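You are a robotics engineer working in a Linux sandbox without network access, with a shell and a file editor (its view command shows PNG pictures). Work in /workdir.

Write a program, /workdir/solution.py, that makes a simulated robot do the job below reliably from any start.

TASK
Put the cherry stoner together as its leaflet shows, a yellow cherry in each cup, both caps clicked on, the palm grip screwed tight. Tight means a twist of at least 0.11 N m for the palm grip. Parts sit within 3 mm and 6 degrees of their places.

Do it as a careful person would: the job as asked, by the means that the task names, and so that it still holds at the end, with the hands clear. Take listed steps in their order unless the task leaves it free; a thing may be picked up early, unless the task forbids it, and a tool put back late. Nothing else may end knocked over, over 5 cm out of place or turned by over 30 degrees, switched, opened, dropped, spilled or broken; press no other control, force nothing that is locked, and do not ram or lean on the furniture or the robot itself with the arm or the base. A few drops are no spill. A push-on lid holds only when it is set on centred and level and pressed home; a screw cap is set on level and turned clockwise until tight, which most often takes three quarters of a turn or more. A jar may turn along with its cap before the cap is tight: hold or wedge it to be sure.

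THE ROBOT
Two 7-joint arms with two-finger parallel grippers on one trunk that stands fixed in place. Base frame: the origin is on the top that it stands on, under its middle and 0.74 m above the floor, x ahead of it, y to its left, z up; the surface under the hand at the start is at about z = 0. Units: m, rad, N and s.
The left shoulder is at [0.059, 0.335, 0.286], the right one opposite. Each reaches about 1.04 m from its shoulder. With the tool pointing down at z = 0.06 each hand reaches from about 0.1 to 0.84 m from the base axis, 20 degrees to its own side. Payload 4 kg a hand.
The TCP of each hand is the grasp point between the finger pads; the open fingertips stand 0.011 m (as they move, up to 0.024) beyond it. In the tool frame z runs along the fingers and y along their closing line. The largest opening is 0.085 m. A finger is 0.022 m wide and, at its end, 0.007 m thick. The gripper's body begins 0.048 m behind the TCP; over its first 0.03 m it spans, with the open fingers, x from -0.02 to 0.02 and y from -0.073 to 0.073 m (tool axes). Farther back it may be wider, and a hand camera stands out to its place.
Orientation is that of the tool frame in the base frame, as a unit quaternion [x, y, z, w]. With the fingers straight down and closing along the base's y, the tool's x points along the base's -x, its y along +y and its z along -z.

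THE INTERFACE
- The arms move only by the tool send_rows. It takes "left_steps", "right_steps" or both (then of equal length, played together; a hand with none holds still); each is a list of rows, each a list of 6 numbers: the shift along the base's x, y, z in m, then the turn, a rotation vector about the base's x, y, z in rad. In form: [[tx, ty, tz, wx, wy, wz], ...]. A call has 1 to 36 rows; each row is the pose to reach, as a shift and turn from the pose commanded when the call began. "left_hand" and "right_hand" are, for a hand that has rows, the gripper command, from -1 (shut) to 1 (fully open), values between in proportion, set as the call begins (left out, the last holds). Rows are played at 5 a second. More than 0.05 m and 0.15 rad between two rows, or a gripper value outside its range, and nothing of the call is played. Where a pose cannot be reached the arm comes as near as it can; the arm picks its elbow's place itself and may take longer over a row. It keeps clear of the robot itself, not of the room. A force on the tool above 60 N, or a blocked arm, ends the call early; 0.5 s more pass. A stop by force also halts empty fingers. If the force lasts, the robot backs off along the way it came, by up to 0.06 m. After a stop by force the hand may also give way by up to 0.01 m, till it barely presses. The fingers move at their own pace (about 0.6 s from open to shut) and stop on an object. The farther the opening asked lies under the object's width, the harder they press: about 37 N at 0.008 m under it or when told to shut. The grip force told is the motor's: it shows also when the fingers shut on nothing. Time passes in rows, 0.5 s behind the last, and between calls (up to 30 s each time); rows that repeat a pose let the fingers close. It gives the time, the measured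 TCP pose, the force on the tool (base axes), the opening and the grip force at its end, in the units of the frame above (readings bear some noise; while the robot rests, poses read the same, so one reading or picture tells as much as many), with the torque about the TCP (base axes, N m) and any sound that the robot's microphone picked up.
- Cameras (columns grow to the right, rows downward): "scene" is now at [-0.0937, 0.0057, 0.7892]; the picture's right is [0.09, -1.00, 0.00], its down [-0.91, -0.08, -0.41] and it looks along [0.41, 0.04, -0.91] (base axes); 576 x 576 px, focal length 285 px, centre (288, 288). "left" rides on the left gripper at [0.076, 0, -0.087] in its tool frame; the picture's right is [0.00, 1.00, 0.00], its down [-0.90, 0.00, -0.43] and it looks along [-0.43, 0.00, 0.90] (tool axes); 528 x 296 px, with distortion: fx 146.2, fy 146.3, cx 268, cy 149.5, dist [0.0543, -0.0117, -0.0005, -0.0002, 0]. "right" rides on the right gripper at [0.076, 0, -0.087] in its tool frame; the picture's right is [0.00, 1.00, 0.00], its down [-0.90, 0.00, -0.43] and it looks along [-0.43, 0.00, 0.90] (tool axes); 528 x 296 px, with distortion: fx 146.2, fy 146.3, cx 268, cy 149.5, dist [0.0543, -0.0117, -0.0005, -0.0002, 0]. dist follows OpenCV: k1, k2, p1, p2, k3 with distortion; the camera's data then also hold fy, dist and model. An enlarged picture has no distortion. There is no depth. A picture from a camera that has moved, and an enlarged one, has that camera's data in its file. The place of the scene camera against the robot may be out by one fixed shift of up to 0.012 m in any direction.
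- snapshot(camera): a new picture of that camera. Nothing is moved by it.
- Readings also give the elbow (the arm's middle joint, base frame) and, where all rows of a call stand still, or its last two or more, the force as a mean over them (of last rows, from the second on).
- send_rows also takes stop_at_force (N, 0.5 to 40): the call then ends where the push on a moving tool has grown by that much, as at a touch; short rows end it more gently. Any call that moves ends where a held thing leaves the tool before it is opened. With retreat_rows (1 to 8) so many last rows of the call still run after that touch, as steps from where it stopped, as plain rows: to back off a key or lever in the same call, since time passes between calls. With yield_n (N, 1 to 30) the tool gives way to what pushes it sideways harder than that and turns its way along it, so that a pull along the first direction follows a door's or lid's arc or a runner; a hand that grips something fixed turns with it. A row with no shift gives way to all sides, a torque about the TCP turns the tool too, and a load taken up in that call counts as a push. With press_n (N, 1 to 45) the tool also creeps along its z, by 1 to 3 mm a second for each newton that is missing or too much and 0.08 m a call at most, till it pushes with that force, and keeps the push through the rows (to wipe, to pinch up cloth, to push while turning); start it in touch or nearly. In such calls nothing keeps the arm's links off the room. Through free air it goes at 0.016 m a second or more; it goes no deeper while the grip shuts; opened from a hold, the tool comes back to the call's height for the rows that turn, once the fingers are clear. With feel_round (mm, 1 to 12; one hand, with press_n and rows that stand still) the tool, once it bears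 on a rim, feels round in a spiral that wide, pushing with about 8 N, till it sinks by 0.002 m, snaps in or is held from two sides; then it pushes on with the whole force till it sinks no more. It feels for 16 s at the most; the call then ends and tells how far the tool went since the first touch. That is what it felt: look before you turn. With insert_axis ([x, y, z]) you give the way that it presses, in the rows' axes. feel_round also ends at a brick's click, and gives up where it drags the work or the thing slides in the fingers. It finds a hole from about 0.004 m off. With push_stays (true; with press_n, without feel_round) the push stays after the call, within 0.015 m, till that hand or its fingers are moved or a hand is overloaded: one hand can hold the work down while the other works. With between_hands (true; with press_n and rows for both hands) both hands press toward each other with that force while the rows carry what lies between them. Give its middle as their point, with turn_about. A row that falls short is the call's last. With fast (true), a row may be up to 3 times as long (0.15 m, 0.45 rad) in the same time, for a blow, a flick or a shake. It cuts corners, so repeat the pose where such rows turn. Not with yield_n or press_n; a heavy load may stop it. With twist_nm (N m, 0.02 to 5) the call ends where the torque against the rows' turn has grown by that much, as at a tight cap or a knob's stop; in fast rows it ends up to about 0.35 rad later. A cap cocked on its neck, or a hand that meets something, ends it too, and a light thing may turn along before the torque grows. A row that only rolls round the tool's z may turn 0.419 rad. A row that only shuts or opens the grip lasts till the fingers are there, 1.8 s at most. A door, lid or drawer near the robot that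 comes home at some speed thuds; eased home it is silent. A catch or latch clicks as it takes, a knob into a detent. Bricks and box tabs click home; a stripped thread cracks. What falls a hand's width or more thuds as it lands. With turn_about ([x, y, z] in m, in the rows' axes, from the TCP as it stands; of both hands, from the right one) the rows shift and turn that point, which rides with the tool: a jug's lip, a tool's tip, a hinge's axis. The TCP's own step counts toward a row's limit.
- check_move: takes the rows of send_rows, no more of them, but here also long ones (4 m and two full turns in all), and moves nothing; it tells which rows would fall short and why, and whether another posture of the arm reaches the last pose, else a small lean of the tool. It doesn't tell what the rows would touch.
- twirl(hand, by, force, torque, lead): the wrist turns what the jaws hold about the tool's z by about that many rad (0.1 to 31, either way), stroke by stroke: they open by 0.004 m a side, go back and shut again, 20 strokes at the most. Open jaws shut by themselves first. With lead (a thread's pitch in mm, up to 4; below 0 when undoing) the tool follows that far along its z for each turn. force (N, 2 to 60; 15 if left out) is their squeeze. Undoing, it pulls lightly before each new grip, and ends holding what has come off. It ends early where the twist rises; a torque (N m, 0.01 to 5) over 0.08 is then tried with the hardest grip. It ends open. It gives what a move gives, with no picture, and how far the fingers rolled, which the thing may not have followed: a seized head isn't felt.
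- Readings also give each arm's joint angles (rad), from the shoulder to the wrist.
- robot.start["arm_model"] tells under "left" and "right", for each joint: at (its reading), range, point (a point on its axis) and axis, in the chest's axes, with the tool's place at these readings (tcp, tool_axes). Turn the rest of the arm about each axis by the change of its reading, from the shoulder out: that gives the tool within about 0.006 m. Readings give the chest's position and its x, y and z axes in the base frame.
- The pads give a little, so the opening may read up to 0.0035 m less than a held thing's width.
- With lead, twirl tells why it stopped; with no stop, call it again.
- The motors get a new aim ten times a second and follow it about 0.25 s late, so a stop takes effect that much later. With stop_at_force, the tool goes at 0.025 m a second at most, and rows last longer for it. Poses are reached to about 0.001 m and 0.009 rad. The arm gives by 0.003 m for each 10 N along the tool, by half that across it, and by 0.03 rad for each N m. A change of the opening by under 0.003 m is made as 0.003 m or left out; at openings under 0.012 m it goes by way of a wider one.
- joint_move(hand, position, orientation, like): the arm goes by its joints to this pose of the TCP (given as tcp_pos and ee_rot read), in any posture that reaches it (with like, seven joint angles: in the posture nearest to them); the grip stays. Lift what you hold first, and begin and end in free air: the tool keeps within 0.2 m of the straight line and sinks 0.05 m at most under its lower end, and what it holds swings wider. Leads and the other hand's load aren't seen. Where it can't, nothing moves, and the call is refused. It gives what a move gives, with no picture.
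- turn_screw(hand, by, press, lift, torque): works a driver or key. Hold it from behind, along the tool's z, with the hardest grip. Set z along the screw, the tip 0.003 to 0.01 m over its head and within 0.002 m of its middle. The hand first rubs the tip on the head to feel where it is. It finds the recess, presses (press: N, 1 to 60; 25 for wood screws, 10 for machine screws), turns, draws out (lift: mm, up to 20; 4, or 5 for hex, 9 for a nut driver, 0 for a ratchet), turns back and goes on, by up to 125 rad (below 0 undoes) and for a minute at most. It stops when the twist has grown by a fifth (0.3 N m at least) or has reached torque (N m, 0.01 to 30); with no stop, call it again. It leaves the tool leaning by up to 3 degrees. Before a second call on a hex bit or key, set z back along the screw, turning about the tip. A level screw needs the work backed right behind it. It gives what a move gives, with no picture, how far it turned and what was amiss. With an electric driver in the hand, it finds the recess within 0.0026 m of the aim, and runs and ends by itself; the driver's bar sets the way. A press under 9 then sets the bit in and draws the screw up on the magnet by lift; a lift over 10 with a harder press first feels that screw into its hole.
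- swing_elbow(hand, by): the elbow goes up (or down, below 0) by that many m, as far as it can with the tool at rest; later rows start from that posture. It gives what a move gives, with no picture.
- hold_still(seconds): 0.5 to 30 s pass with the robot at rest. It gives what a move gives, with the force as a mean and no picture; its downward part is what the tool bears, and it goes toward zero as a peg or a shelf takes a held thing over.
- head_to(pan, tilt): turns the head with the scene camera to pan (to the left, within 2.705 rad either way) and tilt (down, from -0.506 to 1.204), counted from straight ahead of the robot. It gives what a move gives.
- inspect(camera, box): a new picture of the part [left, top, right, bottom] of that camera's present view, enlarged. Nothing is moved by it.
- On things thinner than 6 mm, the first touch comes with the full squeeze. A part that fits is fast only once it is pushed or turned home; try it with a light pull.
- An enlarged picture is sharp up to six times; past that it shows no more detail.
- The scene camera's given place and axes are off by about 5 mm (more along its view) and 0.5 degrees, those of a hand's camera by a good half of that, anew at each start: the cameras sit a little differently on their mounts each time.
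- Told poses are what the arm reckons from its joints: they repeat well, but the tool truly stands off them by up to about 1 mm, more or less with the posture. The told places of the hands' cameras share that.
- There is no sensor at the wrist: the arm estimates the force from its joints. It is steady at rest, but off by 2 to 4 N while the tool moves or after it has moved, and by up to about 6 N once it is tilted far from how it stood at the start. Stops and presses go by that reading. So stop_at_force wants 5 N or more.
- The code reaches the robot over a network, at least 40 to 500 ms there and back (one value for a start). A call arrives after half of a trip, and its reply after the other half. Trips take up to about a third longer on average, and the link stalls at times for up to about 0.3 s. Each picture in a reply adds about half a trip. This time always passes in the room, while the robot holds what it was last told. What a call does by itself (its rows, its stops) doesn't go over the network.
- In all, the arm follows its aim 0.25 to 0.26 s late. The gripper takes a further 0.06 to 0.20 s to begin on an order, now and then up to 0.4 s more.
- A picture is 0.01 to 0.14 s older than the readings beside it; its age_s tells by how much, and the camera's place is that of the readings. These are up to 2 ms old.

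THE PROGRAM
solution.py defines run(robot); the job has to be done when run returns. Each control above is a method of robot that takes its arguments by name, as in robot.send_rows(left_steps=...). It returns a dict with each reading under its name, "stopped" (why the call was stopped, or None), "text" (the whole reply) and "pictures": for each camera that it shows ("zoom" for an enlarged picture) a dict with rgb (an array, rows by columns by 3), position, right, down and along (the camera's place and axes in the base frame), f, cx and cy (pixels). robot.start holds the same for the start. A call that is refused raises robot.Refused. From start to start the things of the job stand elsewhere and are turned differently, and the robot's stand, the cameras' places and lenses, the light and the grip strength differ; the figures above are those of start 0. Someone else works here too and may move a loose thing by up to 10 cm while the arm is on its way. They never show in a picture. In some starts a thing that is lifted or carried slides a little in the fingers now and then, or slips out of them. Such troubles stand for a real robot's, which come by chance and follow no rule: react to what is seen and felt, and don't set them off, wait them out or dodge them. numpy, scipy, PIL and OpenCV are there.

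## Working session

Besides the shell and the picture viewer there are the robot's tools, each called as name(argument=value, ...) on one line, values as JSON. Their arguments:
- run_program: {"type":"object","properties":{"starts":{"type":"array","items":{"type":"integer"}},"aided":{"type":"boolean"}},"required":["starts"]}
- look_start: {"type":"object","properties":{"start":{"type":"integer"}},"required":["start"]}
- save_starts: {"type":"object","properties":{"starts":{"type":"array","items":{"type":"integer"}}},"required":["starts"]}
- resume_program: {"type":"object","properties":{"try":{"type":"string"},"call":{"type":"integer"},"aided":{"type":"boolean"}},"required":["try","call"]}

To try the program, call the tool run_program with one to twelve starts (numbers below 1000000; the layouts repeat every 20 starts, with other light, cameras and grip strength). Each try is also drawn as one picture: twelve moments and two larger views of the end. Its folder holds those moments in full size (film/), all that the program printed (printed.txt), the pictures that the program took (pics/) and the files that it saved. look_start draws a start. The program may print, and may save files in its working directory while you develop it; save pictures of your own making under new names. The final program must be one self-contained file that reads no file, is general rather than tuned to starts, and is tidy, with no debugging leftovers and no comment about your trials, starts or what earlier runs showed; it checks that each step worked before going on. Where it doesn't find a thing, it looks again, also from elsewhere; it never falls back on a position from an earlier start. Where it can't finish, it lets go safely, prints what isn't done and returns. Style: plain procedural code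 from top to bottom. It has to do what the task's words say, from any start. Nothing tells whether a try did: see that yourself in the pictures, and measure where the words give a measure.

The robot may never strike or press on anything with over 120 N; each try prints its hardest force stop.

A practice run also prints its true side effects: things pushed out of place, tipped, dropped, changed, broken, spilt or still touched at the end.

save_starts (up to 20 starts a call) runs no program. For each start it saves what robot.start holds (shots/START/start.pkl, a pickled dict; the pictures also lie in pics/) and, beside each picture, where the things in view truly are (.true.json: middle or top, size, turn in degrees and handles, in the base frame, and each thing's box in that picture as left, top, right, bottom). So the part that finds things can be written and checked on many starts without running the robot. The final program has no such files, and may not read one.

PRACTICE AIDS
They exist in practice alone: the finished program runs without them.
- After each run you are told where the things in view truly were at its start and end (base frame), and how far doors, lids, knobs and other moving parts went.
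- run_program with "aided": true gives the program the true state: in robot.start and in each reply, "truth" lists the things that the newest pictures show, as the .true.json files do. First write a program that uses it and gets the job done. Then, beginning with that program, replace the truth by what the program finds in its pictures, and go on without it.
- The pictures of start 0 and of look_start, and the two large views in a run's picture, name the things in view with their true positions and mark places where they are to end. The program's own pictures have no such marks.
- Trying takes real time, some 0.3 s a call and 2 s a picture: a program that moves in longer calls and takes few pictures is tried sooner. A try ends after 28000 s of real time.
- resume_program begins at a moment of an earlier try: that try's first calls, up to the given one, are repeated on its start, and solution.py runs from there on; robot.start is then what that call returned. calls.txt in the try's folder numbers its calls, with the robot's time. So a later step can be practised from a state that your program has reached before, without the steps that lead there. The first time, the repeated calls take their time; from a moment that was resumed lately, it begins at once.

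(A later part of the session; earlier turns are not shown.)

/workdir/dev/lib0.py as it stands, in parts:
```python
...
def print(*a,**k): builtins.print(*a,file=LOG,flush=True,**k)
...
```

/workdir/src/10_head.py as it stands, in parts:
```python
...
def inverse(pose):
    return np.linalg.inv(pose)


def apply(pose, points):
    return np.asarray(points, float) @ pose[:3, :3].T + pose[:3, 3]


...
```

run_program(starts=[30,31,32,33,34,35,36,37,38,39,46], aided=true)

```text
start 30: the program ran to its end; ended at 39 s after 51 calls; force stops 0; side effects: none; picture: runs/011_start30/film.png
truly, at the start (base frame, m): stone tray middle [0.442, 0.516, 0.012], turned -93.0 degrees; cup plate middle [0.262, 0.124, 0.005], turned -88.0 degrees; yellow cherry middle [0.31, 0.569, 0.012], turned -149.0 degrees; yellow cherry middle [0.144, 0.218, 0.012], turned 138.0 degrees; yellow cherry middle [0.504, 0.392, 0.012], turned 56.0 degrees; yellow cherry middle [0.253, 0.141, 0.022], turned 52.0 degrees; return spring middle [0.281, -0.161, 0.028], turned -31.0 degrees; return spring middle [0.18, 0.011, 0.028], turned 55.0 degrees; punch bar middle [0.485, 0.141, 0.037], turned -101.0 degrees; post cap middle [0.515, -0.054, 0.01], turned 56.0 degrees; post cap middle [0.549, -0.111, 0.01], turned 127.0 degrees; palm grip middle [0.258, -0.103, 0.017], turned 39.0 degrees; spring holder middle [0.428, -0.07, 0.016], turned -90.0 degrees; stoner base middle [0.358, 0.18, 0.068], turned -90.0 degrees; punch bar holder middle [0.485, 0.141, 0.023], turned -101.0 degrees; cherry holder middle [0.318, 0.44, 0.007], turned -90.0 degrees
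truly, at the end (base frame, m): stone tray middle [0.442, 0.516, 0.012], turned -93.0 degrees; cup plate middle [0.262, 0.124, 0.005], turned -88.0 degrees; yellow cherry middle [0.133, 0.414, 0.012], turned 166.0 degrees; yellow cherry middle [0.31, 0.569, 0.012], turned -149.0 degrees; yellow cherry middle [0.144, 0.218, 0.012], turned 138.0 degrees; yellow cherry middle [0.504, 0.392, 0.012], turned 56.0 degrees; yellow cherry middle [0.253, 0.141, 0.022], turned 52.0 degrees; yellow cherry middle [0.115, 0.495, 0.012], turned -136.0 degrees; return spring middle [0.281, -0.161, 0.028], turned -31.0 degrees; return spring middle [0.18, 0.011, 0.028], turned 55.0 degrees; punch bar middle [0.485, 0.141, 0.037], turned -101.0 degrees; post cap middle [0.515, -0.054, 0.01], turned 56.0 degrees; post cap middle [0.549, -0.111, 0.01], turned 127.0 degrees; palm grip middle [0.258, -0.103, 0.017], turned 39.0 degrees; spring holder middle [0.428, -0.07, 0.016], turned -90.0 degrees; cherry holder middle [0.318, 0.44, 0.007], turned -90.0 degrees

start 31: the program ran to its end; ended at 36 s after 51 calls; force stops 0; side effects: none; picture: runs/011_start31/film.png
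truly, at the start (base frame, m): stone tray middle [0.613, 0.3, 0.012], turned -156.0 degrees; cup plate middle [0.269, -0.069, 0.005], turned -86.0 degrees; yellow cherry middle [0.278, 0.12, 0.012], turned 158.0 degrees; yellow cherry middle [0.122, 0.111, 0.012], turned -10.0 degrees; yellow cherry middle [0.239, 0.237, 0.012], turned -62.0 degrees; yellow cherry middle [0.148, 0.284, 0.012], turned 74.0 degrees; yellow cherry middle [0.445, 0.245, 0.012], turned -143.0 degrees; yellow cherry middle [0.143, 0.048, 0.012], turned 86.0 degrees; return spring middle [0.202, -0.069, 0.028], turned 48.0 degrees; return spring middle [0.256, -0.144, 0.038], turned -72.0 degrees; punch bar middle [0.485, -0.013, 0.037], turned -92.0 degrees; post cap middle [0.277, -0.242, 0.01], turned 159.0 degrees; post cap middle [0.156, -0.279, 0.01], turned -118.0 degrees; palm grip middle [0.282, -0.296, 0.017], turned -157.0 degrees; cherry stoner leaflet middle [0.625, -0.052, 0.133], turned -90.0 degrees; spring holder middle [0.428, -0.27, 0.016], turned -90.0 degrees
truly, at the end (base frame, m): stone tray middle [0.613, 0.3, 0.012], turned -156.0 degrees; cup plate middle [0.269, -0.069, 0.005], turned -86.0 degrees; yellow cherry middle [0.278, 0.12, 0.012], turned 158.0 degrees; yellow cherry middle [0.122, 0.111, 0.012], turned -10.0 degrees; yellow cherry middle [0.239, 0.237, 0.012], turned -62.0 degrees; yellow cherry middle [0.148, 0.284, 0.012], turned 74.0 degrees; yellow cherry middle [0.445, 0.245, 0.012], turned -143.0 degrees; yellow cherry middle [0.143, 0.048, 0.012], turned 86.0 degrees; return spring middle [0.202, -0.069, 0.028], turned 48.0 degrees; return spring middle [0.256, -0.144, 0.038], turned -72.0 degrees; punch bar middle [0.485, -0.013, 0.037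], turned -92.0 degrees; post cap middle [0.277, -0.242, 0.01], turned 159.0 degrees; post cap middle [0.156, -0.279, 0.01], turned -118.0 degrees; palm grip middle [0.282, -0.296, 0.017], turned -157.0 degrees; spring holder middle [0.428, -0.27, 0.016], turned -90.0 degrees; cherry holder middle [0.318, 0.24, 0.007], turned -90.0 degrees

start 32: the program ran to its end; ended at 22 s after 51 calls; force stops 0; side effects: none; picture: runs/011_start32/film.png
truly, at the start (base frame, m): stone tray middle [0.455, 0.28, 0.012], turned -87.0 degrees; cup plate middle [0.271, -0.026, 0.005], turned -87.0 degrees; yellow cherry middle [0.196, 0.262, 0.012], turned 92.0 degrees; yellow cherry middle [0.193, 0.02, 0.012], turned -143.0 degrees; yellow cherry middle [0.531, 0.271, 0.012], turned 82.0 degrees; yellow cherry middle [0.264, -0.045, 0.022], turned -94.0 degrees; yellow cherry middle [0.385, 0.353, 0.012], turned -73.0 degrees; yellow cherry middle [0.215, 0.211, 0.012], turned -81.0 degrees; return spring middle [0.249, -0.184, 0.028], turned -12.0 degrees; return spring middle [0.326, -0.354, 0.028], turned 98.0 degrees; punch bar middle [0.467, -0.007, 0.037], turned -85.0 degrees; post cap middle [0.257, -0.281, 0.01], turned 22.0 degrees; post cap middle [0.404, -0.182, 0.01], turned 24.0 degrees; palm grip middle [0.126, -0.077, 0.017], turned 135.0 degrees; spring holder middle [0.428, -0.27, 0.016], turned -90.0 degrees; cherry stoner leaflet middle [0.647, -0.02, 0.133], turned -90.0 degrees
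truly, at the end (base frame, m): stone tray middle [0.455, 0.28, 0.012], turned -87.0 degrees; cup plate middle [0.271, -0.026, 0.005], turned -87.0 degrees; yellow cherry middle [0.196, 0.262, 0.012], turned 92.0 degrees; yellow cherry middle [0.193, 0.02, 0.012], turned -143.0 degrees; yellow cherry middle [0.531, 0.271, 0.012], turned 82.0 degrees; yellow cherry middle [0.264, -0.045, 0.022], turned -94.0 degrees; yellow cherry middle [0.385, 0.353, 0.012], turned -73.0 degrees; yellow cherry middle [0.215, 0.211, 0.012], turned -81.0 degrees; return spring middle [0.249, -0.184, 0.028], turned -12.0 degrees; return spring middle [0.326, -0.354, 0.028], turned 98.0 degrees; punch bar middle [0.467, -0.007, 0.037], turned -85.0 degrees; post cap middle [0.257, -0.281, 0.01], turned 22.0 degrees; post cap middle [0.404, -0.182, 0.01], turned 24.0 degrees; palm grip middle [0.126, -0.077, 0.017], turned 135.0 degrees; spring holder middle [0.428, -0.27, 0.016], turned -90.0 degrees; cherry holder middle [0.318, 0.24, 0.007], turned -90.0 degrees

start 33: the program ran to its end; ended at 37 s after 51 calls; force stops 0; side effects: none; picture: runs/011_start33/film.png
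truly, at the start (base frame, m): stone tray middle [0.398, 0.317, 0.012], turned -89.0 degrees; cup plate middle [0.197, 0.043, 0.005], turned -89.0 degrees; yellow cherry middle [0.082, 0.077, 0.012], turned -154.0 degrees; yellow cherry middle [0.442, 0.169, 0.012], turned -70.0 degrees; yellow cherry middle [0.12, 0.223, 0.012], turned 38.0 degrees; yellow cherry middle [0.332, 0.316, 0.012], turned -73.0 degrees; yellow cherry middle [0.474, 0.285, 0.012], turned -171.0 degrees; yellow cherry middle [0.135, 0.104, 0.012], turned -98.0 degrees; return spring middle [0.276, -0.238, 0.028], turned -151.0 degrees; return spring middle [0.184, -0.117, 0.028], turned 76.0 degrees; punch bar middle [0.401, 0.003, 0.037], turned -90.0 degrees; post cap middle [0.348, 0.196, 0.01], turned 180.0 degrees; post cap middle [0.232, -0.313, 0.01], turned 148.0 degrees; palm grip middle [0.097, -0.204, 0.017], turned 155.0 degrees; cherry stoner leaflet middle [0.578, -0.006, 0.133], turned -89.0 degrees; punch bar holder middle [0.401, 0.003, 0.023], turned -90.0 degrees
truly, at the end (base frame, m): stone tray middle [0.398, 0.317, 0.012], turned -89.0 degrees; cup plate middle [0.197, 0.043, 0.005], turned -89.0 degrees; yellow cherry middle [0.082, 0.077, 0.012], turned -154.0 degrees; yellow cherry middle [0.442, 0.169, 0.012], turned -70.0 degrees; yellow cherry middle [0.12, 0.223, 0.012], turned 38.0 degrees; yellow cherry middle [0.332, 0.316, 0.012], turned -73.0 degrees; yellow cherry middle [0.474, 0.285, 0.012], turned -171.0 degrees; yellow cherry middle [0.135, 0.104, 0.012], turned -98.0 degrees; return spring middle [0.276, -0.238, 0.028], turned -151.0 degrees; return spring middle [0.184, -0.117, 0.028], turned 76.0 degrees; punch bar middle [0.401, 0.003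, 0.037], turned -90.0 degrees; post cap middle [0.348, 0.196, 0.01], turned 180.0 degrees; post cap middle [0.232, -0.313, 0.01], turned 148.0 degrees; palm grip middle [0.097, -0.204, 0.017], turned 155.0 degrees; spring holder middle [0.306, -0.26, 0.016], turned -106.0 degrees; orange basil pot middle [0.338, -0.395, 0.046], turned -90.0 degrees

start 34: the program ran to its end; ended at 24 s after 51 calls; force stops 0; side effects: none; picture: runs/011_start34/film.png
truly, at the start (base frame, m): stone tray middle [0.508, 0.287, 0.012], turned -35.0 degrees; cup plate middle [0.251, -0.058, 0.005], turned -87.0 degrees; yellow cherry middle [0.141, 0.026, 0.012], turned -63.0 degrees; yellow cherry middle [0.447, 0.163, 0.012], turned -138.0 degrees; yellow cherry middle [0.224, 0.202, 0.012], turned 137.0 degrees; yellow cherry middle [0.236, 0.349, 0.012], turned 49.0 degrees; yellow cherry middle [0.35, 0.389, 0.012], turned 176.0 degrees; return spring middle [0.265, -0.157, 0.038], turned 15.0 degrees; return spring middle [0.18, -0.186, 0.028], turned 112.0 degrees; punch bar middle [0.473, -0.02, 0.037], turned -90.0 degrees; post cap middle [0.523, -0.047, 0.01], turned -177.0 degrees; post cap middle [0.426, -0.074, 0.01], turned 97.0 degrees; palm grip middle [0.233, -0.269, 0.017], turned 179.0 degrees; cherry stoner leaflet middle [0.647, -0.02, 0.133], turned -90.0 degrees; punch bar holder middle [0.473, -0.02, 0.023], turned -90.0 degrees; stoner base middle [0.358, -0.02, 0.068], turned -90.0 degrees
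truly, at the end (base frame, m): stone tray middle [0.508, 0.287, 0.012], turned -35.0 degrees; cup plate middle [0.251, -0.058, 0.005], turned -87.0 degrees; yellow cherry middle [0.141, 0.026, 0.012], turned -63.0 degrees; yellow cherry middle [0.447, 0.163, 0.012], turned -138.0 degrees; yellow cherry middle [0.284, -0.021, 0.012], turned -94.0 degrees; yellow cherry middle [0.224, 0.202, 0.012], turned 137.0 degrees; yellow cherry middle [0.236, 0.349, 0.012], turned 49.0 degrees; yellow cherry middle [0.35, 0.389, 0.012], turned 176.0 degrees; return spring middle [0.265, -0.157, 0.038], turned 15.0 degrees; return spring middle [0.18, -0.186, 0.028], turned 112.0 degrees; punch bar middle [0.473, -0.02, 0.037], turned -90.0 degrees; post cap middle [0.523, -0.047, 0.01], turned -177.0 degrees; post cap middle [0.426, -0.074, 0.01], turned 97.0 degrees; palm grip middle [0.233, -0.269, 0.017], turned 179.0 degrees; spring holder middle [0.428, -0.27, 0.016], turned -90.0 degrees; cherry holder middle [0.318, 0.24, 0.007], turned -90.0 degrees

start 35: the program ran to its end; ended at 29 s after 51 calls; force stops 0; side effects: none; picture: runs/011_start35/film.png
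truly, at the start (base frame, m): stone tray middle [0.435, 0.322, 0.012], turned 90.0 degrees; cup plate middle [0.214, -0.065, 0.005], turned -88.0 degrees; yellow cherry middle [0.206, -0.075, 0.022], turned 72.0 degrees; yellow cherry middle [0.177, 0.167, 0.012], turned 39.0 degrees; yellow cherry middle [0.355, 0.362, 0.012], turned -45.0 degrees; yellow cherry middle [0.124, 0.117, 0.012], turned -80.0 degrees; yellow cherry middle [0.103, 0.059, 0.012], turned -57.0 degrees; yellow cherry middle [0.194, 0.104, 0.012], turned -131.0 degrees; return spring middle [0.143, -0.16, 0.028], turned 134.0 degrees; return spring middle [0.423, -0.166, 0.04], turned -81.0 degrees; punch bar middle [0.442, 0.047, 0.037], turned -95.0 degrees; post cap middle [0.272, -0.145, 0.01], turned 44.0 degrees; post cap middle [0.453, -0.113, 0.01], turned -106.0 degrees; palm grip middle [0.131, -0.07, 0.017], turned -3.0 degrees; cherry stoner leaflet middle [0.601, 0.019, 0.133], turned -90.0 degrees; spring holder middle [0.433, -0.211, 0.016], turned -64.0 degrees
truly, at the end (base frame, m): stone tray middle [0.435, 0.322, 0.012], turned 90.0 degrees; cup plate middle [0.214, -0.065, 0.005], turned -88.0 degrees; yellow cherry middle [0.206, -0.075, 0.022], turned 72.0 degrees; yellow cherry middle [0.177, 0.167, 0.012], turned 39.0 degrees; yellow cherry middle [0.355, 0.362, 0.012], turned -45.0 degrees; yellow cherry middle [0.124, 0.117, 0.012], turned -80.0 degrees; yellow cherry middle [0.103, 0.059, 0.012], turned -57.0 degrees; yellow cherry middle [0.194, 0.104, 0.012], turned -131.0 degrees; return spring middle [0.143, -0.16, 0.028], turned 134.0 degrees; return spring middle [0.423, -0.166, 0.04], turned -81.0 degrees; punch bar middle [0.442, 0.047, 0.037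], turned -95.0 degrees; post cap middle [0.272, -0.145, 0.01], turned 44.0 degrees; post cap middle [0.453, -0.113, 0.01], turned -106.0 degrees; palm grip middle [0.131, -0.07, 0.017], turned -3.0 degrees; spring holder middle [0.433, -0.211, 0.016], turned -64.0 degrees; punch bar holder middle [0.442, 0.047, 0.023], turned -95.0 degrees

start 36: the program ran to its end; ended at 21 s after 51 calls; force stops 0; side effects: none; picture: runs/011_start36/film.png
truly, at the start (base frame, m): stone tray middle [0.462, 0.257, 0.012], turned -86.0 degrees; cup plate middle [0.224, -0.081, 0.005], turned -113.0 degrees; yellow cherry middle [0.141, 0.201, 0.012], turned -83.0 degrees; yellow cherry middle [0.311, 0.354, 0.012], turned 102.0 degrees; yellow cherry middle [0.505, 0.125, 0.012], turned -161.0 degrees; yellow cherry middle [0.225, 0.129, 0.012], turned -92.0 degrees; yellow cherry middle [0.218, 0.226, 0.012], turned 160.0 degrees; yellow cherry middle [0.552, 0.242, 0.012], turned 43.0 degrees; return spring middle [0.489, -0.325, 0.028], turned 169.0 degrees; return spring middle [0.386, -0.238, 0.028], turned -170.0 degrees; punch bar middle [0.165, -0.047, 0.017], turned 90.0 degrees; post cap middle [0.308, -0.25, 0.01], turned -99.0 degrees; post cap middle [0.432, -0.356, 0.01], turned -81.0 degrees; palm grip middle [0.177, -0.343, 0.017], turned -16.0 degrees; cherry holder middle [0.318, 0.24, 0.007], turned -90.0 degrees; spring holder middle [0.428, -0.27, 0.016], turned -90.0 degrees
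truly, at the end (base frame, m): stone tray middle [0.462, 0.257, 0.012], turned -86.0 degrees; cup plate middle [0.224, -0.081, 0.005], turned -113.0 degrees; yellow cherry middle [0.141, 0.201, 0.012], turned -83.0 degrees; yellow cherry middle [0.311, 0.354, 0.012], turned 102.0 degrees; yellow cherry middle [0.505, 0.125, 0.012], turned -161.0 degrees; yellow cherry middle [0.225, 0.129, 0.012], turned -92.0 degrees; yellow cherry middle [0.218, 0.226, 0.012], turned 160.0 degrees; yellow cherry middle [0.552, 0.242, 0.012], turned 43.0 degrees; return spring middle [0.489, -0.325, 0.028], turned 169.0 degrees; return spring middle [0.386, -0.238, 0.028], turned -170.0 degrees; punch bar middle [0.165, -0.047, 0.017], turned 90.0 degrees; post cap middle [0.308, -0.25, 0.01], turned -99.0 degrees; post cap middle [0.432, -0.356, 0.01], turned -81.0 degrees; palm grip middle [0.177, -0.343, 0.017], turned -16.0 degrees; spring holder middle [0.428, -0.27, 0.016], turned -90.0 degrees; cherry holder middle [0.318, 0.24, 0.007], turned -90.0 degrees

start 37: the program ran to its end; ended at 40 s after 51 calls; force stops 0; side effects: none; picture: runs/011_start37/film.png
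truly, at the start (base frame, m): stone tray middle [0.493, 0.276, 0.012], turned -86.0 degrees; cup plate middle [0.261, -0.096, 0.005], turned -90.0 degrees; yellow cherry middle [0.406, 0.218, 0.012], turned -9.0 degrees; yellow cherry middle [0.375, 0.344, 0.012], turned -162.0 degrees; yellow cherry middle [0.275, -0.101, 0.022], turned 104.0 degrees; yellow cherry middle [0.189, 0.353, 0.012], turned -47.0 degrees; yellow cherry middle [0.222, 0.155, 0.012], turned 174.0 degrees; yellow cherry middle [0.195, -0.054, 0.012], turned 137.0 degrees; return spring middle [0.518, -0.16, 0.028], turned 35.0 degrees; return spring middle [0.201, -0.294, 0.028], turned -116.0 degrees; punch bar middle [0.458, 0.015, 0.037], turned -81.0 degrees; post cap middle [0.267, -0.382, 0.01], turned 45.0 degrees; post cap middle [0.475, -0.145, 0.01], turned -180.0 degrees; palm grip middle [0.196, -0.139, 0.017], turned -30.0 degrees; cherry stoner leaflet middle [0.646, -0.048, 0.133], turned -91.0 degrees; stoner base middle [0.358, -0.02, 0.068], turned -90.0 degrees
truly, at the end (base frame, m): stone tray middle [0.493, 0.276, 0.012], turned -86.0 degrees; cup plate middle [0.261, -0.096, 0.005], turned -90.0 degrees; yellow cherry middle [0.406, 0.218, 0.012], turned -9.0 degrees; yellow cherry middle [0.375, 0.344, 0.012], turned -162.0 degrees; yellow cherry middle [0.275, -0.101, 0.022], turned 104.0 degrees; yellow cherry middle [0.189, 0.353, 0.012], turned -47.0 degrees; yellow cherry middle [0.222, 0.155, 0.012], turned 174.0 degrees; yellow cherry middle [0.195, -0.054, 0.012], turned 137.0 degrees; return spring middle [0.518, -0.16, 0.028], turned 35.0 degrees; return spring middle [0.201, -0.294, 0.028], turned -116.0 degrees; punch bar middle [0.458, 0.015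, 0.037], turned -81.0 degrees; post cap middle [0.267, -0.382, 0.01], turned 45.0 degrees; post cap middle [0.475, -0.145, 0.01], turned -180.0 degrees; palm grip middle [0.196, -0.139, 0.017], turned -30.0 degrees; spring holder middle [0.428, -0.27, 0.016], turned -90.0 degrees; cherry holder middle [0.318, 0.24, 0.007], turned -90.0 degrees

start 38: the program ran to its end; ended at 49 s after 51 calls; force stops 0; side effects: none; picture: runs/011_start38/film.png
truly, at the start (base frame, m): stone tray middle [0.348, 0.245, 0.012], turned -90.0 degrees; cup plate middle [0.171, -0.102, 0.005], turned -92.0 degrees; yellow cherry middle [0.457, 0.232, 0.012], turned -103.0 degrees; yellow cherry middle [0.273, 0.138, 0.012], turned 3.0 degrees; yellow cherry middle [0.172, -0.011, 0.022], turned 38.0 degrees; yellow cherry middle [0.136, 0.109, 0.012], turned 147.0 degrees; yellow cherry middle [0.418, 0.151, 0.012], turned 179.0 degrees; yellow cherry middle [0.529, 0.266, 0.012], turned 83.0 degrees; return spring middle [0.18, -0.091, 0.038], turned -177.0 degrees; return spring middle [0.329, -0.14, 0.028], turned -70.0 degrees; punch bar middle [0.095, -0.114, 0.012], turned 87.0 degrees; post cap middle [0.394, -0.17, 0.01], turned 27.0 degrees; post cap middle [0.346, -0.181, 0.01], turned -30.0 degrees; palm grip middle [0.412, -0.396, 0.017], turned -129.0 degrees; cherry stoner leaflet middle [0.547, -0.02, 0.133], turned -90.0 degrees; punch bar holder middle [0.373, -0.02, 0.023], turned -90.0 degrees
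truly, at the end (base frame, m): stone tray middle [0.348, 0.245, 0.012], turned -90.0 degrees; cup plate middle [0.171, -0.102, 0.005], turned -92.0 degrees; yellow cherry middle [0.457, 0.232, 0.012], turned -103.0 degrees; yellow cherry middle [0.273, 0.138, 0.012], turned 3.0 degrees; yellow cherry middle [0.172, -0.011, 0.022], turned 38.0 degrees; yellow cherry middle [0.136, 0.109, 0.012], turned 147.0 degrees; yellow cherry middle [0.418, 0.151, 0.012], turned 179.0 degrees; yellow cherry middle [0.529, 0.266, 0.012], turned 83.0 degrees; return spring middle [0.18, -0.091, 0.038], turned -177.0 degrees; return spring middle [0.329, -0.14, 0.028], turned -70.0 degrees; punch bar middle [0.095, -0.114, 0.012], turned 87.0 degrees; post cap middle [0.394, -0.17, 0.01], turned 27.0 degrees; post cap middle [0.346, -0.181, 0.01], turned -30.0 degrees; palm grip middle [0.412, -0.396, 0.017], turned -129.0 degrees; spring holder middle [0.328, -0.27, 0.016], turned -90.0 degrees; cherry stoner leaflet middle [0.547, -0.02, 0.133], turned -90.0 degrees

start 39: the program ran to its end; ended at 35 s after 51 calls; force stops 0; side effects: none; picture: runs/011_start39/film.png
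truly, at the start (base frame, m): stone tray middle [0.454, 0.341, 0.012], turned -89.0 degrees; cup plate middle [0.226, 0.013, 0.005], turned -106.0 degrees; yellow cherry middle [0.216, 0.354, 0.012], turned -28.0 degrees; yellow cherry middle [0.218, 0.235, 0.012], turned -3.0 degrees; yellow cherry middle [0.318, 0.452, 0.012], turned -56.0 degrees; yellow cherry middle [0.264, 0.222, 0.012], turned 86.0 degrees; yellow cherry middle [0.609, 0.329, 0.012], turned 138.0 degrees; yellow cherry middle [0.515, 0.258, 0.012], turned 150.0 degrees; return spring middle [0.333, -0.25, 0.028], turned 135.0 degrees; return spring middle [0.521, -0.132, 0.028], turned -133.0 degrees; punch bar middle [0.246, 0.04, 0.022], turned -72.0 degrees; post cap middle [0.567, -0.271, 0.01], turned -41.0 degrees; post cap middle [0.493, -0.243, 0.01], turned 109.0 degrees; palm grip middle [0.127, -0.075, 0.017], turned -99.0 degrees; spring holder middle [0.428, -0.17, 0.016], turned -90.0 degrees; cherry stoner leaflet middle [0.648, 0.058, 0.133], turned -91.0 degrees
truly, at the end (base frame, m): stone tray middle [0.454, 0.341, 0.012], turned -89.0 degrees; cup plate middle [0.226, 0.013, 0.005], turned -106.0 degrees; yellow cherry middle [0.216, 0.354, 0.012], turned -28.0 degrees; yellow cherry middle [0.218, 0.235, 0.012], turned -3.0 degrees; yellow cherry middle [0.318, 0.452, 0.012], turned -56.0 degrees; yellow cherry middle [0.264, 0.222, 0.012], turned 86.0 degrees; yellow cherry middle [0.609, 0.329, 0.012], turned 138.0 degrees; yellow cherry middle [0.515, 0.258, 0.012], turned 150.0 degrees; return spring middle [0.333, -0.25, 0.028], turned 135.0 degrees; return spring middle [0.521, -0.132, 0.028], turned -133.0 degrees; punch bar middle [0.246, 0.04, 0.022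], turned -72.0 degrees; post cap middle [0.493, -0.243, 0.01], turned 109.0 degrees; palm grip middle [0.127, -0.075, 0.017], turned -99.0 degrees; spring holder middle [0.428, -0.17, 0.016], turned -90.0 degrees; cherry holder middle [0.318, 0.34, 0.007], turned -90.0 degrees; orange basil pot middle [0.388, -0.345, 0.046], turned -90.0 degrees

start 46: the program ran to its end; ended at 35 s after 51 calls; force stops 0; side effects: none; picture: runs/011_start46/film.png
truly, at the start (base frame, m): stone tray middle [0.435, 0.452, 0.012], turned -104.0 degrees; cup plate middle [0.171, 0.287, 0.005], turned -85.0 degrees; yellow cherry middle [0.127, 0.551, 0.012], turned 46.0 degrees; yellow cherry middle [0.15, 0.405, 0.022], turned 69.0 degrees; yellow cherry middle [0.119, 0.482, 0.012], turned -52.0 degrees; yellow cherry middle [0.253, 0.138, 0.012], turned -111.0 degrees; yellow cherry middle [0.506, 0.312, 0.012], turned -7.0 degrees; yellow cherry middle [0.187, 0.523, 0.012], turned 148.0 degrees; return spring middle [0.497, -0.075, 0.028], turned -104.0 degrees; return spring middle [0.4, 0.023, 0.028], turned 92.0 degrees; punch bar middle [0.478, 0.133, 0.037], turned -83.0 degrees; post cap middle [0.32, -0.05, 0.01], turned 58.0 degrees; palm grip middle [0.147, 0.071, 0.017], turned -68.0 degrees; spring holder middle [0.428, -0.07, 0.016], turned -90.0 degrees; punch bar holder middle [0.478, 0.133, 0.023], turned -83.0 degrees; stoner base middle [0.358, 0.18, 0.068], turned -90.0 degrees
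truly, at the end (base frame, m): stone tray middle [0.435, 0.452, 0.012], turned -104.0 degrees; cup plate middle [0.171, 0.287, 0.005], turned -85.0 degrees; yellow cherry middle [0.127, 0.551, 0.012], turned 46.0 degrees; yellow cherry middle [0.15, 0.405, 0.022], turned 69.0 degrees; yellow cherry middle [0.119, 0.482, 0.012], turned -52.0 degrees; yellow cherry middle [0.253, 0.138, 0.012], turned -111.0 degrees; yellow cherry middle [0.506, 0.312, 0.012], turned -7.0 degrees; yellow cherry middle [0.187, 0.523, 0.012], turned 148.0 degrees; return spring middle [0.497, -0.075, 0.028], turned -104.0 degrees; return spring middle [0.4, 0.023, 0.028], turned 92.0 degrees; punch bar middle [0.478, 0.133, 0.037], turned -83.0 degrees; post cap middle [0.32, -0.05, 0.01], turned 58.0 degrees; post cap middle [0.09, 0.118, 0.01], turned 85.0 degrees; palm grip middle [0.147, 0.071, 0.017], turned -68.0 degrees; spring holder middle [0.428, -0.07, 0.016], turned -90.0 degrees; cherry holder middle [0.318, 0.44, 0.007], turned -90.0 degrees
```

```bash
cd /workdir && cat > dev/truth.py <<'E'
import json,pickle,glob,re
import numpy as np
KIND={'stone tray':'tray','cup plate':'plate','yellow cherry':'cherry','return spring':'spring','punch bar':'bar','post cap':'cap','palm grip':'grip','cherry holder':'cherry holder','spring holder':'spring holder','punch bar holder':'bar holder','stoner base':'base','cherry stoner leaflet':'leaflet'}
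def build():
    out={}
    for s in range(20):
        L=[]
        for c in ('scene','left','right'): L+=json.load(open(f'shots/{s}/pics/000_{c}.true.json'))['things']
        for f in glob.glob('runs/01[01]_start*/survey.pkl'):
            if int(re.search(r'start(\d+)',f).group(1))%20==s: L+=pickle.load(open(f,'rb'))['truth']
        U=[]
        for t in L:
            if not any(u['name']==t['name'] and np.linalg.norm(np.subtract(u['centre'],t['centre']))<0.004 for u in U): U.append(dict(t,kind=KIND.get(t['name'],t['name'])))
        out[s]=U
    return out
if __name__=='__main__':
    T=build(); json.dump(T,open('dev/truth.json','w'))
    from collections import Counter
    want=dict(tray=1,plate=1,cherry=6,spring=2,bar=1,cap=2,grip=1,base=1,leaflet=1); want.update({'cherry holder':1,'spring holder':1,'bar holder':1})
    for s,U in T.items():
        c=Counter(t['kind'] for t in U)
        print(s,{k:c[k] for k in want if c[k]!=want[k]},[(t['kind'][:9],[int(v*1000) for v in t['centre'][:2]],t['yaw']) for t in U if t['kind'] in('leaflet','cherry holder','spring holder','base')], [(t['kind'],t['centre'],t['size']) for t in U if t['kind'] not in want] if s in(6,18) else '')
E
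python3 dev/truth.py
cat > dev/off.py <<'E'
import glob,re,pickle,json,sys,time,os
os.chdir('/workdir')
exec(compile(''.join(open(f).read() for f in sorted(glob.glob('src/*.py'))),'all.py','exec'))
open('/tmp/all.py','w').write(''.join(open(f).read() for f in sorted(glob.glob('src/*.py'))))
np.set_printoptions(precision=4, suppress=True, linewidth=200)
TRUTH={int(k):v for k,v in json.load(open('dev/truth.json')).items()}
SURVEYS={int(re.search(r'start(\d+)',f).group(1)):f for f in glob.glob('runs/01[01]_start*/survey.pkl')}
def load(s): return pickle.load(open(SURVEYS[s],'rb'))
def mm(p): return np.round(np.asarray(p) * 1000, 1).tolist()
from PIL import Image, ImageDraw
def sheet(items,out='/tmp/a.png',cols=3,scale=1.0):
    ims=[]
    for n,a in items:
        a=np.asarray(a)
        if a.dtype!=np.uint8: a=np.clip(a*255,0,255).astype(np.uint8)
        i=Image.fromarray(a).convert('RGB'); i=i.resize((int(i.width*scale),int(i.height*scale)),Image.LANCZOS)
        ImageDraw.Draw(i).text((3,3),str(n),fill=(255,0,255)); ims.append(i)
    w=max(i.width for i in ims); h=max(i.height for i in ims)
    M=Image.new('RGB',(w*cols,h*((len(ims)+cols-1)//cols)))
    for k,i in enumerate(ims): M.paste(i,((k%cols)*w,(k//cols)*h))
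    M.save(out)
E
cat > /tmp/t.py <<'E'
exec(open('/workdir/dev/off.py').read())
xs=np.arange(0.72,-0.03,-0.001); ys=np.arange(0.66,-0.6,-0.001)
G=np.stack([*np.meshgrid(xs,ys,indexing='ij'),np.zeros((len(xs),len(ys)))],-1)
def mos(tiles):
    out=np.zeros(G.shape,np.uint8)
    for p in tiles:
        L=apply(inverse(p.told),G); uv=(L[...,:2]/np.maximum(L[...,2:],1e-3)*p.f+p.centre).astype(np.float32)
        im=cv2.remap(p.rgb,uv,None,cv2.INTER_LINEAR); ok=(uv>0).all(-1)&(uv[...,0]<p.rgb.shape[1]-1)&(uv[...,1]<p.rgb.shape[0]-1)
        out[ok]=im[ok]
    return out
d=load(int(sys.argv[1]))
sheet([(i,mos(v)) for i,v in enumerate(d['views'])],cols=3,scale=0.53)
E
python3 /tmp/t.py 22
```

```text
0 {'base': 0, 'leaflet': 0} [('cherry ho', [318, 240], -90.0), ('spring ho', [428, -270], -90.0)] 
1 {'base': 0, 'cherry holder': 0} [('leaflet', [578, -5], -89.0), ('spring ho', [378, -220], -90.0)] 
2 {'leaflet': 0} [('cherry ho', [318, 240], -90.0), ('base', [358, -20], -90.0), ('spring ho', [428, -270], -90.0)] 
3 {'leaflet': 0, 'bar holder': 0} [('spring ho', [428, -270], -90.0), ('base', [358, -20], -90.0), ('cherry ho', [318, 240], -90.0)] 
4 {'leaflet': 0} [('base', [358, -20], -90.0), ('spring ho', [428, -270], -90.0), ('cherry ho', [318, 240], -90.0)] 
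5 {'base': 0} [('leaflet', [600, -8], -90.0), ('spring ho', [428, -270], -90.0), ('cherry ho', [318, 240], -90.0)] 
6 {} [('cherry ho', [318, 440], -90.0), ('base', [358, 180], -90.0), ('spring ho', [428, -70], -90.0), ('leaflet', [647, 155], -91.0)] [('planter tank', [0.433, -0.56, 0.034], [0.29, 0.102, 0.068]), ('herb planter leaflet', [0.647, -0.56, 0.133], [0.42, 0.193, 0.265]), ('blue chive pot', [0.438, -0.335, 0.057], [0.056, 0.056, 0.114]), ('orange basil pot', [0.388, -0.245, 0.046], [0.056, 0.056, 0.092]), ('yellow thyme pot', [0.298, -0.33, 0.044], [0.056, 0.056, 0.088]), ('planter deck', [0.288, -0.56, 0.009], [0.29, 0.102, 0.017])]
7 {'bar holder': 0} [('leaflet', [647, -20], -90.0), ('base', [358, -20], -90.0), ('cherry ho', [318, 240], -90.0), ('spring ho', [428, -270], -90.0)] 
8 {} [('leaflet', [639, 7], -88.0), ('base', [358, -20], -90.0), ('spring ho', [428, -270], -90.0), ('cherry ho', [318, 240], -90.0)] 
9 {} [('cherry ho', [318, 340], -90.0), ('leaflet', [623, 17], -96.0), ('base', [358, 80], -90.0), ('spring ho', [428, -170], -90.0)] 
10 {'leaflet': 0} [('base', [358, 180], -90.0), ('spring ho', [428, -70], -90.0), ('cherry ho', [318, 440], -90.0)] 
11 {'base': 0, 'bar holder': 0} [('spring ho', [428, -270], -90.0), ('leaflet', [625, -52], -90.0), ('cherry ho', [318, 240], -90.0)] 
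12 {'base': 0} [('cherry ho', [318, 240], -90.0), ('spring ho', [428, -270], -90.0), ('leaflet', [647, -20], -90.0)] 
13 {'base': 0} [('cherry ho', [268, 290], -90.0), ('leaflet', [578, -6], -89.0), ('spring ho', [306, -260], -106.0)] 
14 {} [('cherry ho', [318, 240], -90.0), ('base', [358, -20], -90.0), ('leaflet', [647, -20], -90.0), ('spring ho', [428, -270], -90.0)] 
15 {'base': 0, 'cherry holder': 0} [('leaflet', [601, 19], -90.0), ('spring ho', [433, -211], -64.0)] 
16 {'leaflet': 0} [('base', [358, -20], -90.0), ('cherry ho', [318, 240], -90.0), ('spring ho', [428, -270], -90.0)] 
17 {'bar holder': 0} [('cherry ho', [318, 240], -90.0), ('leaflet', [646, -48], -91.0), ('base', [358, -20], -90.0), ('spring ho', [428, -270], -90.0)] 
18 {'base': 0, 'cherry holder': 0} [('leaflet', [547, -20], -90.0), ('spring ho', [328, -270], -90.0)] [('blue chive pot', [0.338, -0.535, 0.057], [0.056, 0.056, 0.114]), ('herb planter leaflet', [0.547, -0.76, 0.133], [0.42, 0.193, 0.265]), ('orange basil pot', [0.288, -0.445, 0.046], [0.056, 0.056, 0.092])]
19 {'base': 0, 'bar holder': 0} [('cherry ho', [318, 340], -90.0), ('spring ho', [428, -170], -90.0), ('leaflet', [648, 58], -91.0)] 
```

View /tmp/a.png

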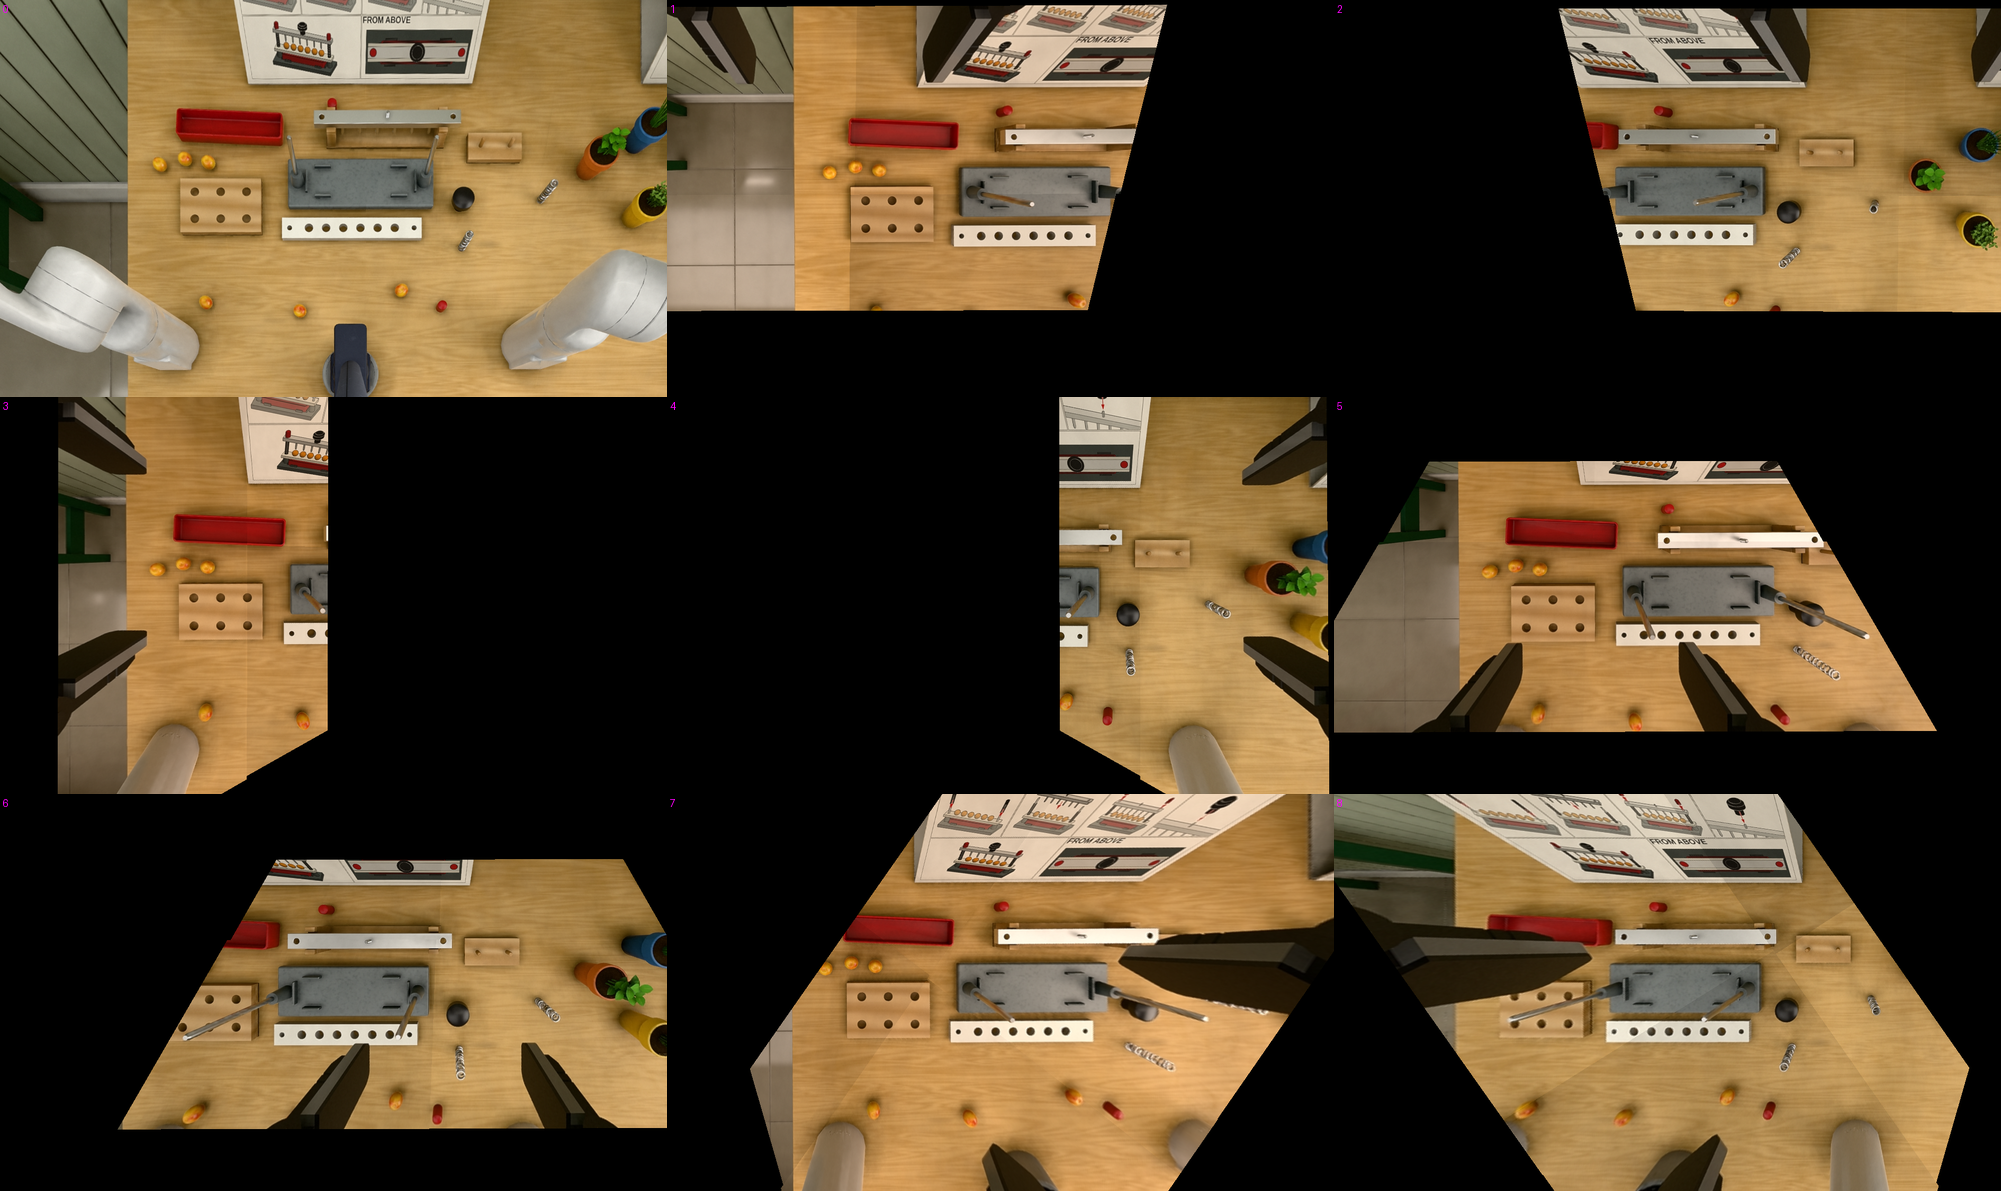

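```bash
cd /workdir && sed -i '$d' /tmp/t.py && sed -i '$d' /tmp/t.py && cp /tmp/t.py /tmp/mos.py && cat >> /tmp/t.py <<'E'
k=int(sys.argv[1])
sheet([(s,mos(load(s)['views'][k])[60:,60:-60]) for s in sorted(SURVEYS)[:20]],cols=4,scale=0.44)
E
python3 /tmp/t.py 0
```

```text
(no output)
```

View /tmp/a.png

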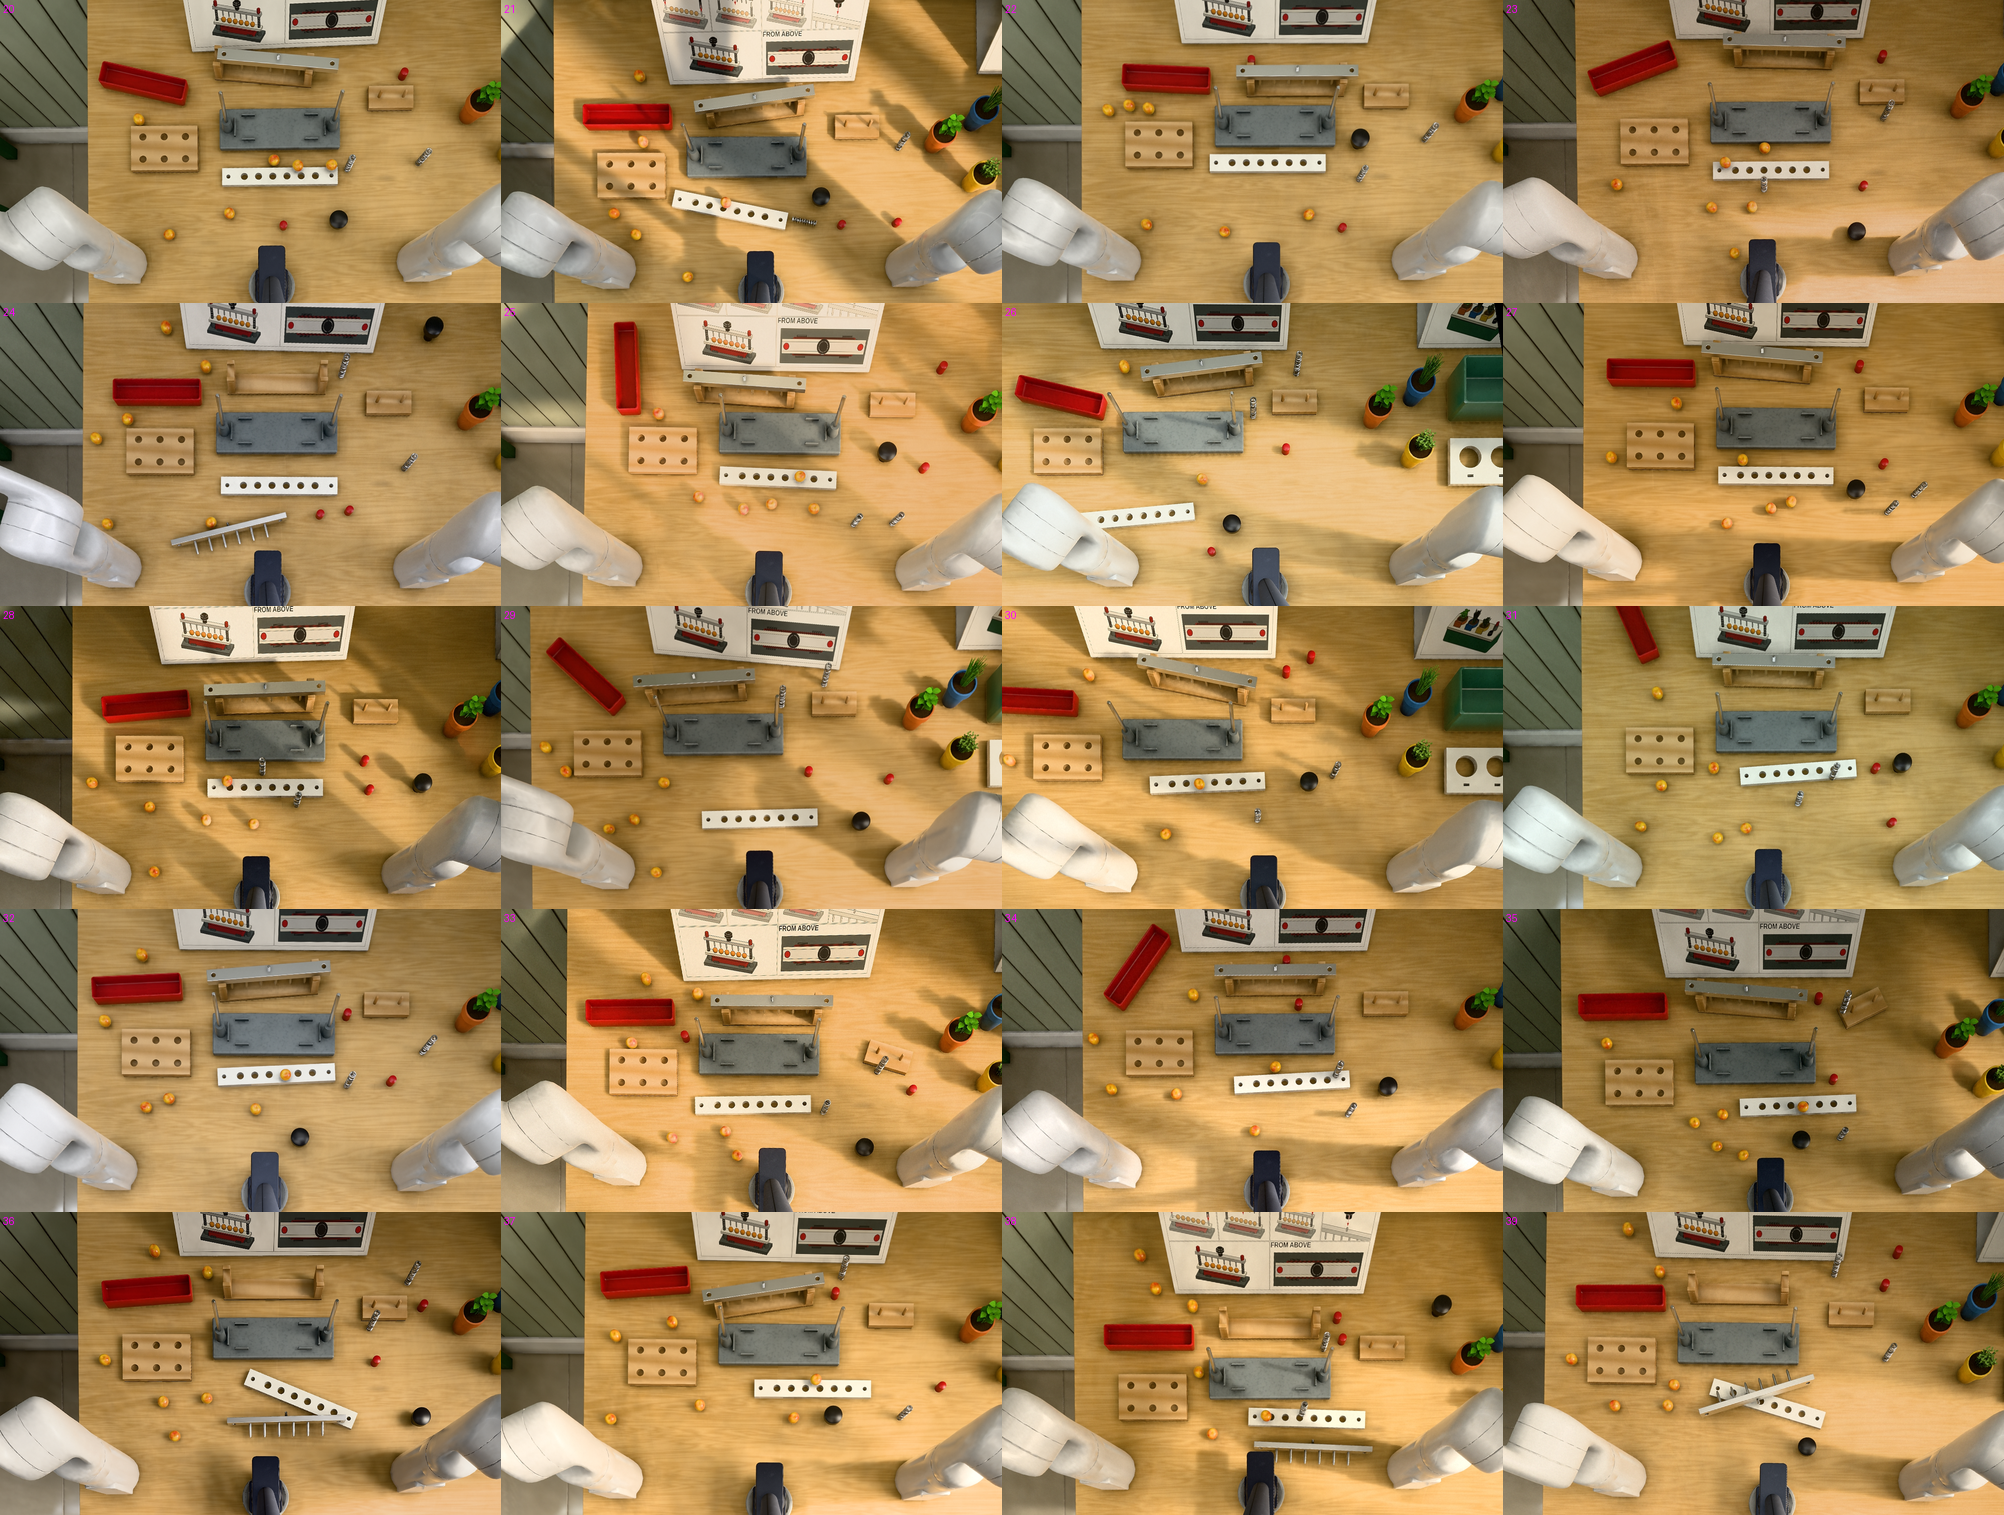

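```bash
cd /workdir && cat > /tmp/crops.py <<'E'
exec(open('/workdir/dev/off.py').read())
kind=sys.argv[1]; starts=[int(a) for a in sys.argv[2].split(',')]; R=float(sys.argv[3]) if len(sys.argv)>3 else 0.028
items=[]
def crop(tiles,c,n=84):
    best=None
    for p in tiles:
        L=apply(inverse(p.told),c); uv=L[:2]/L[2]*p.f+p.centre; r=R*p.f/L[2]
        m=min(uv[0],uv[1],p.rgb.shape[1]-uv[0],p.rgb.shape[0]-uv[1])/r
        if m>0.3 and (best is None or m>best[0]): best=(m,p,uv,r)
    if best is None: return None
    m,p,uv,r=best; g=np.linspace(-r,r,n); M=(np.stack(np.meshgrid(g,g),-1)+uv).astype(np.float32)
    return cv2.remap(p.rgb,M,None,cv2.INTER_CUBIC)
for s in starts:
    d=load(s)
    for t in TRUTH[s%20]:
        if t['kind']==kind:
            for i,v in enumerate(d['views']):
                c=crop(v,np.array(t['centre']))
                if c is not None: items.append((f'{s}.{i}',c))
sheet(items,cols=20)
E
python3 /tmp/crops.py cherry 21,25,26,27,28,33,30,31
```

```text
(no output)
```

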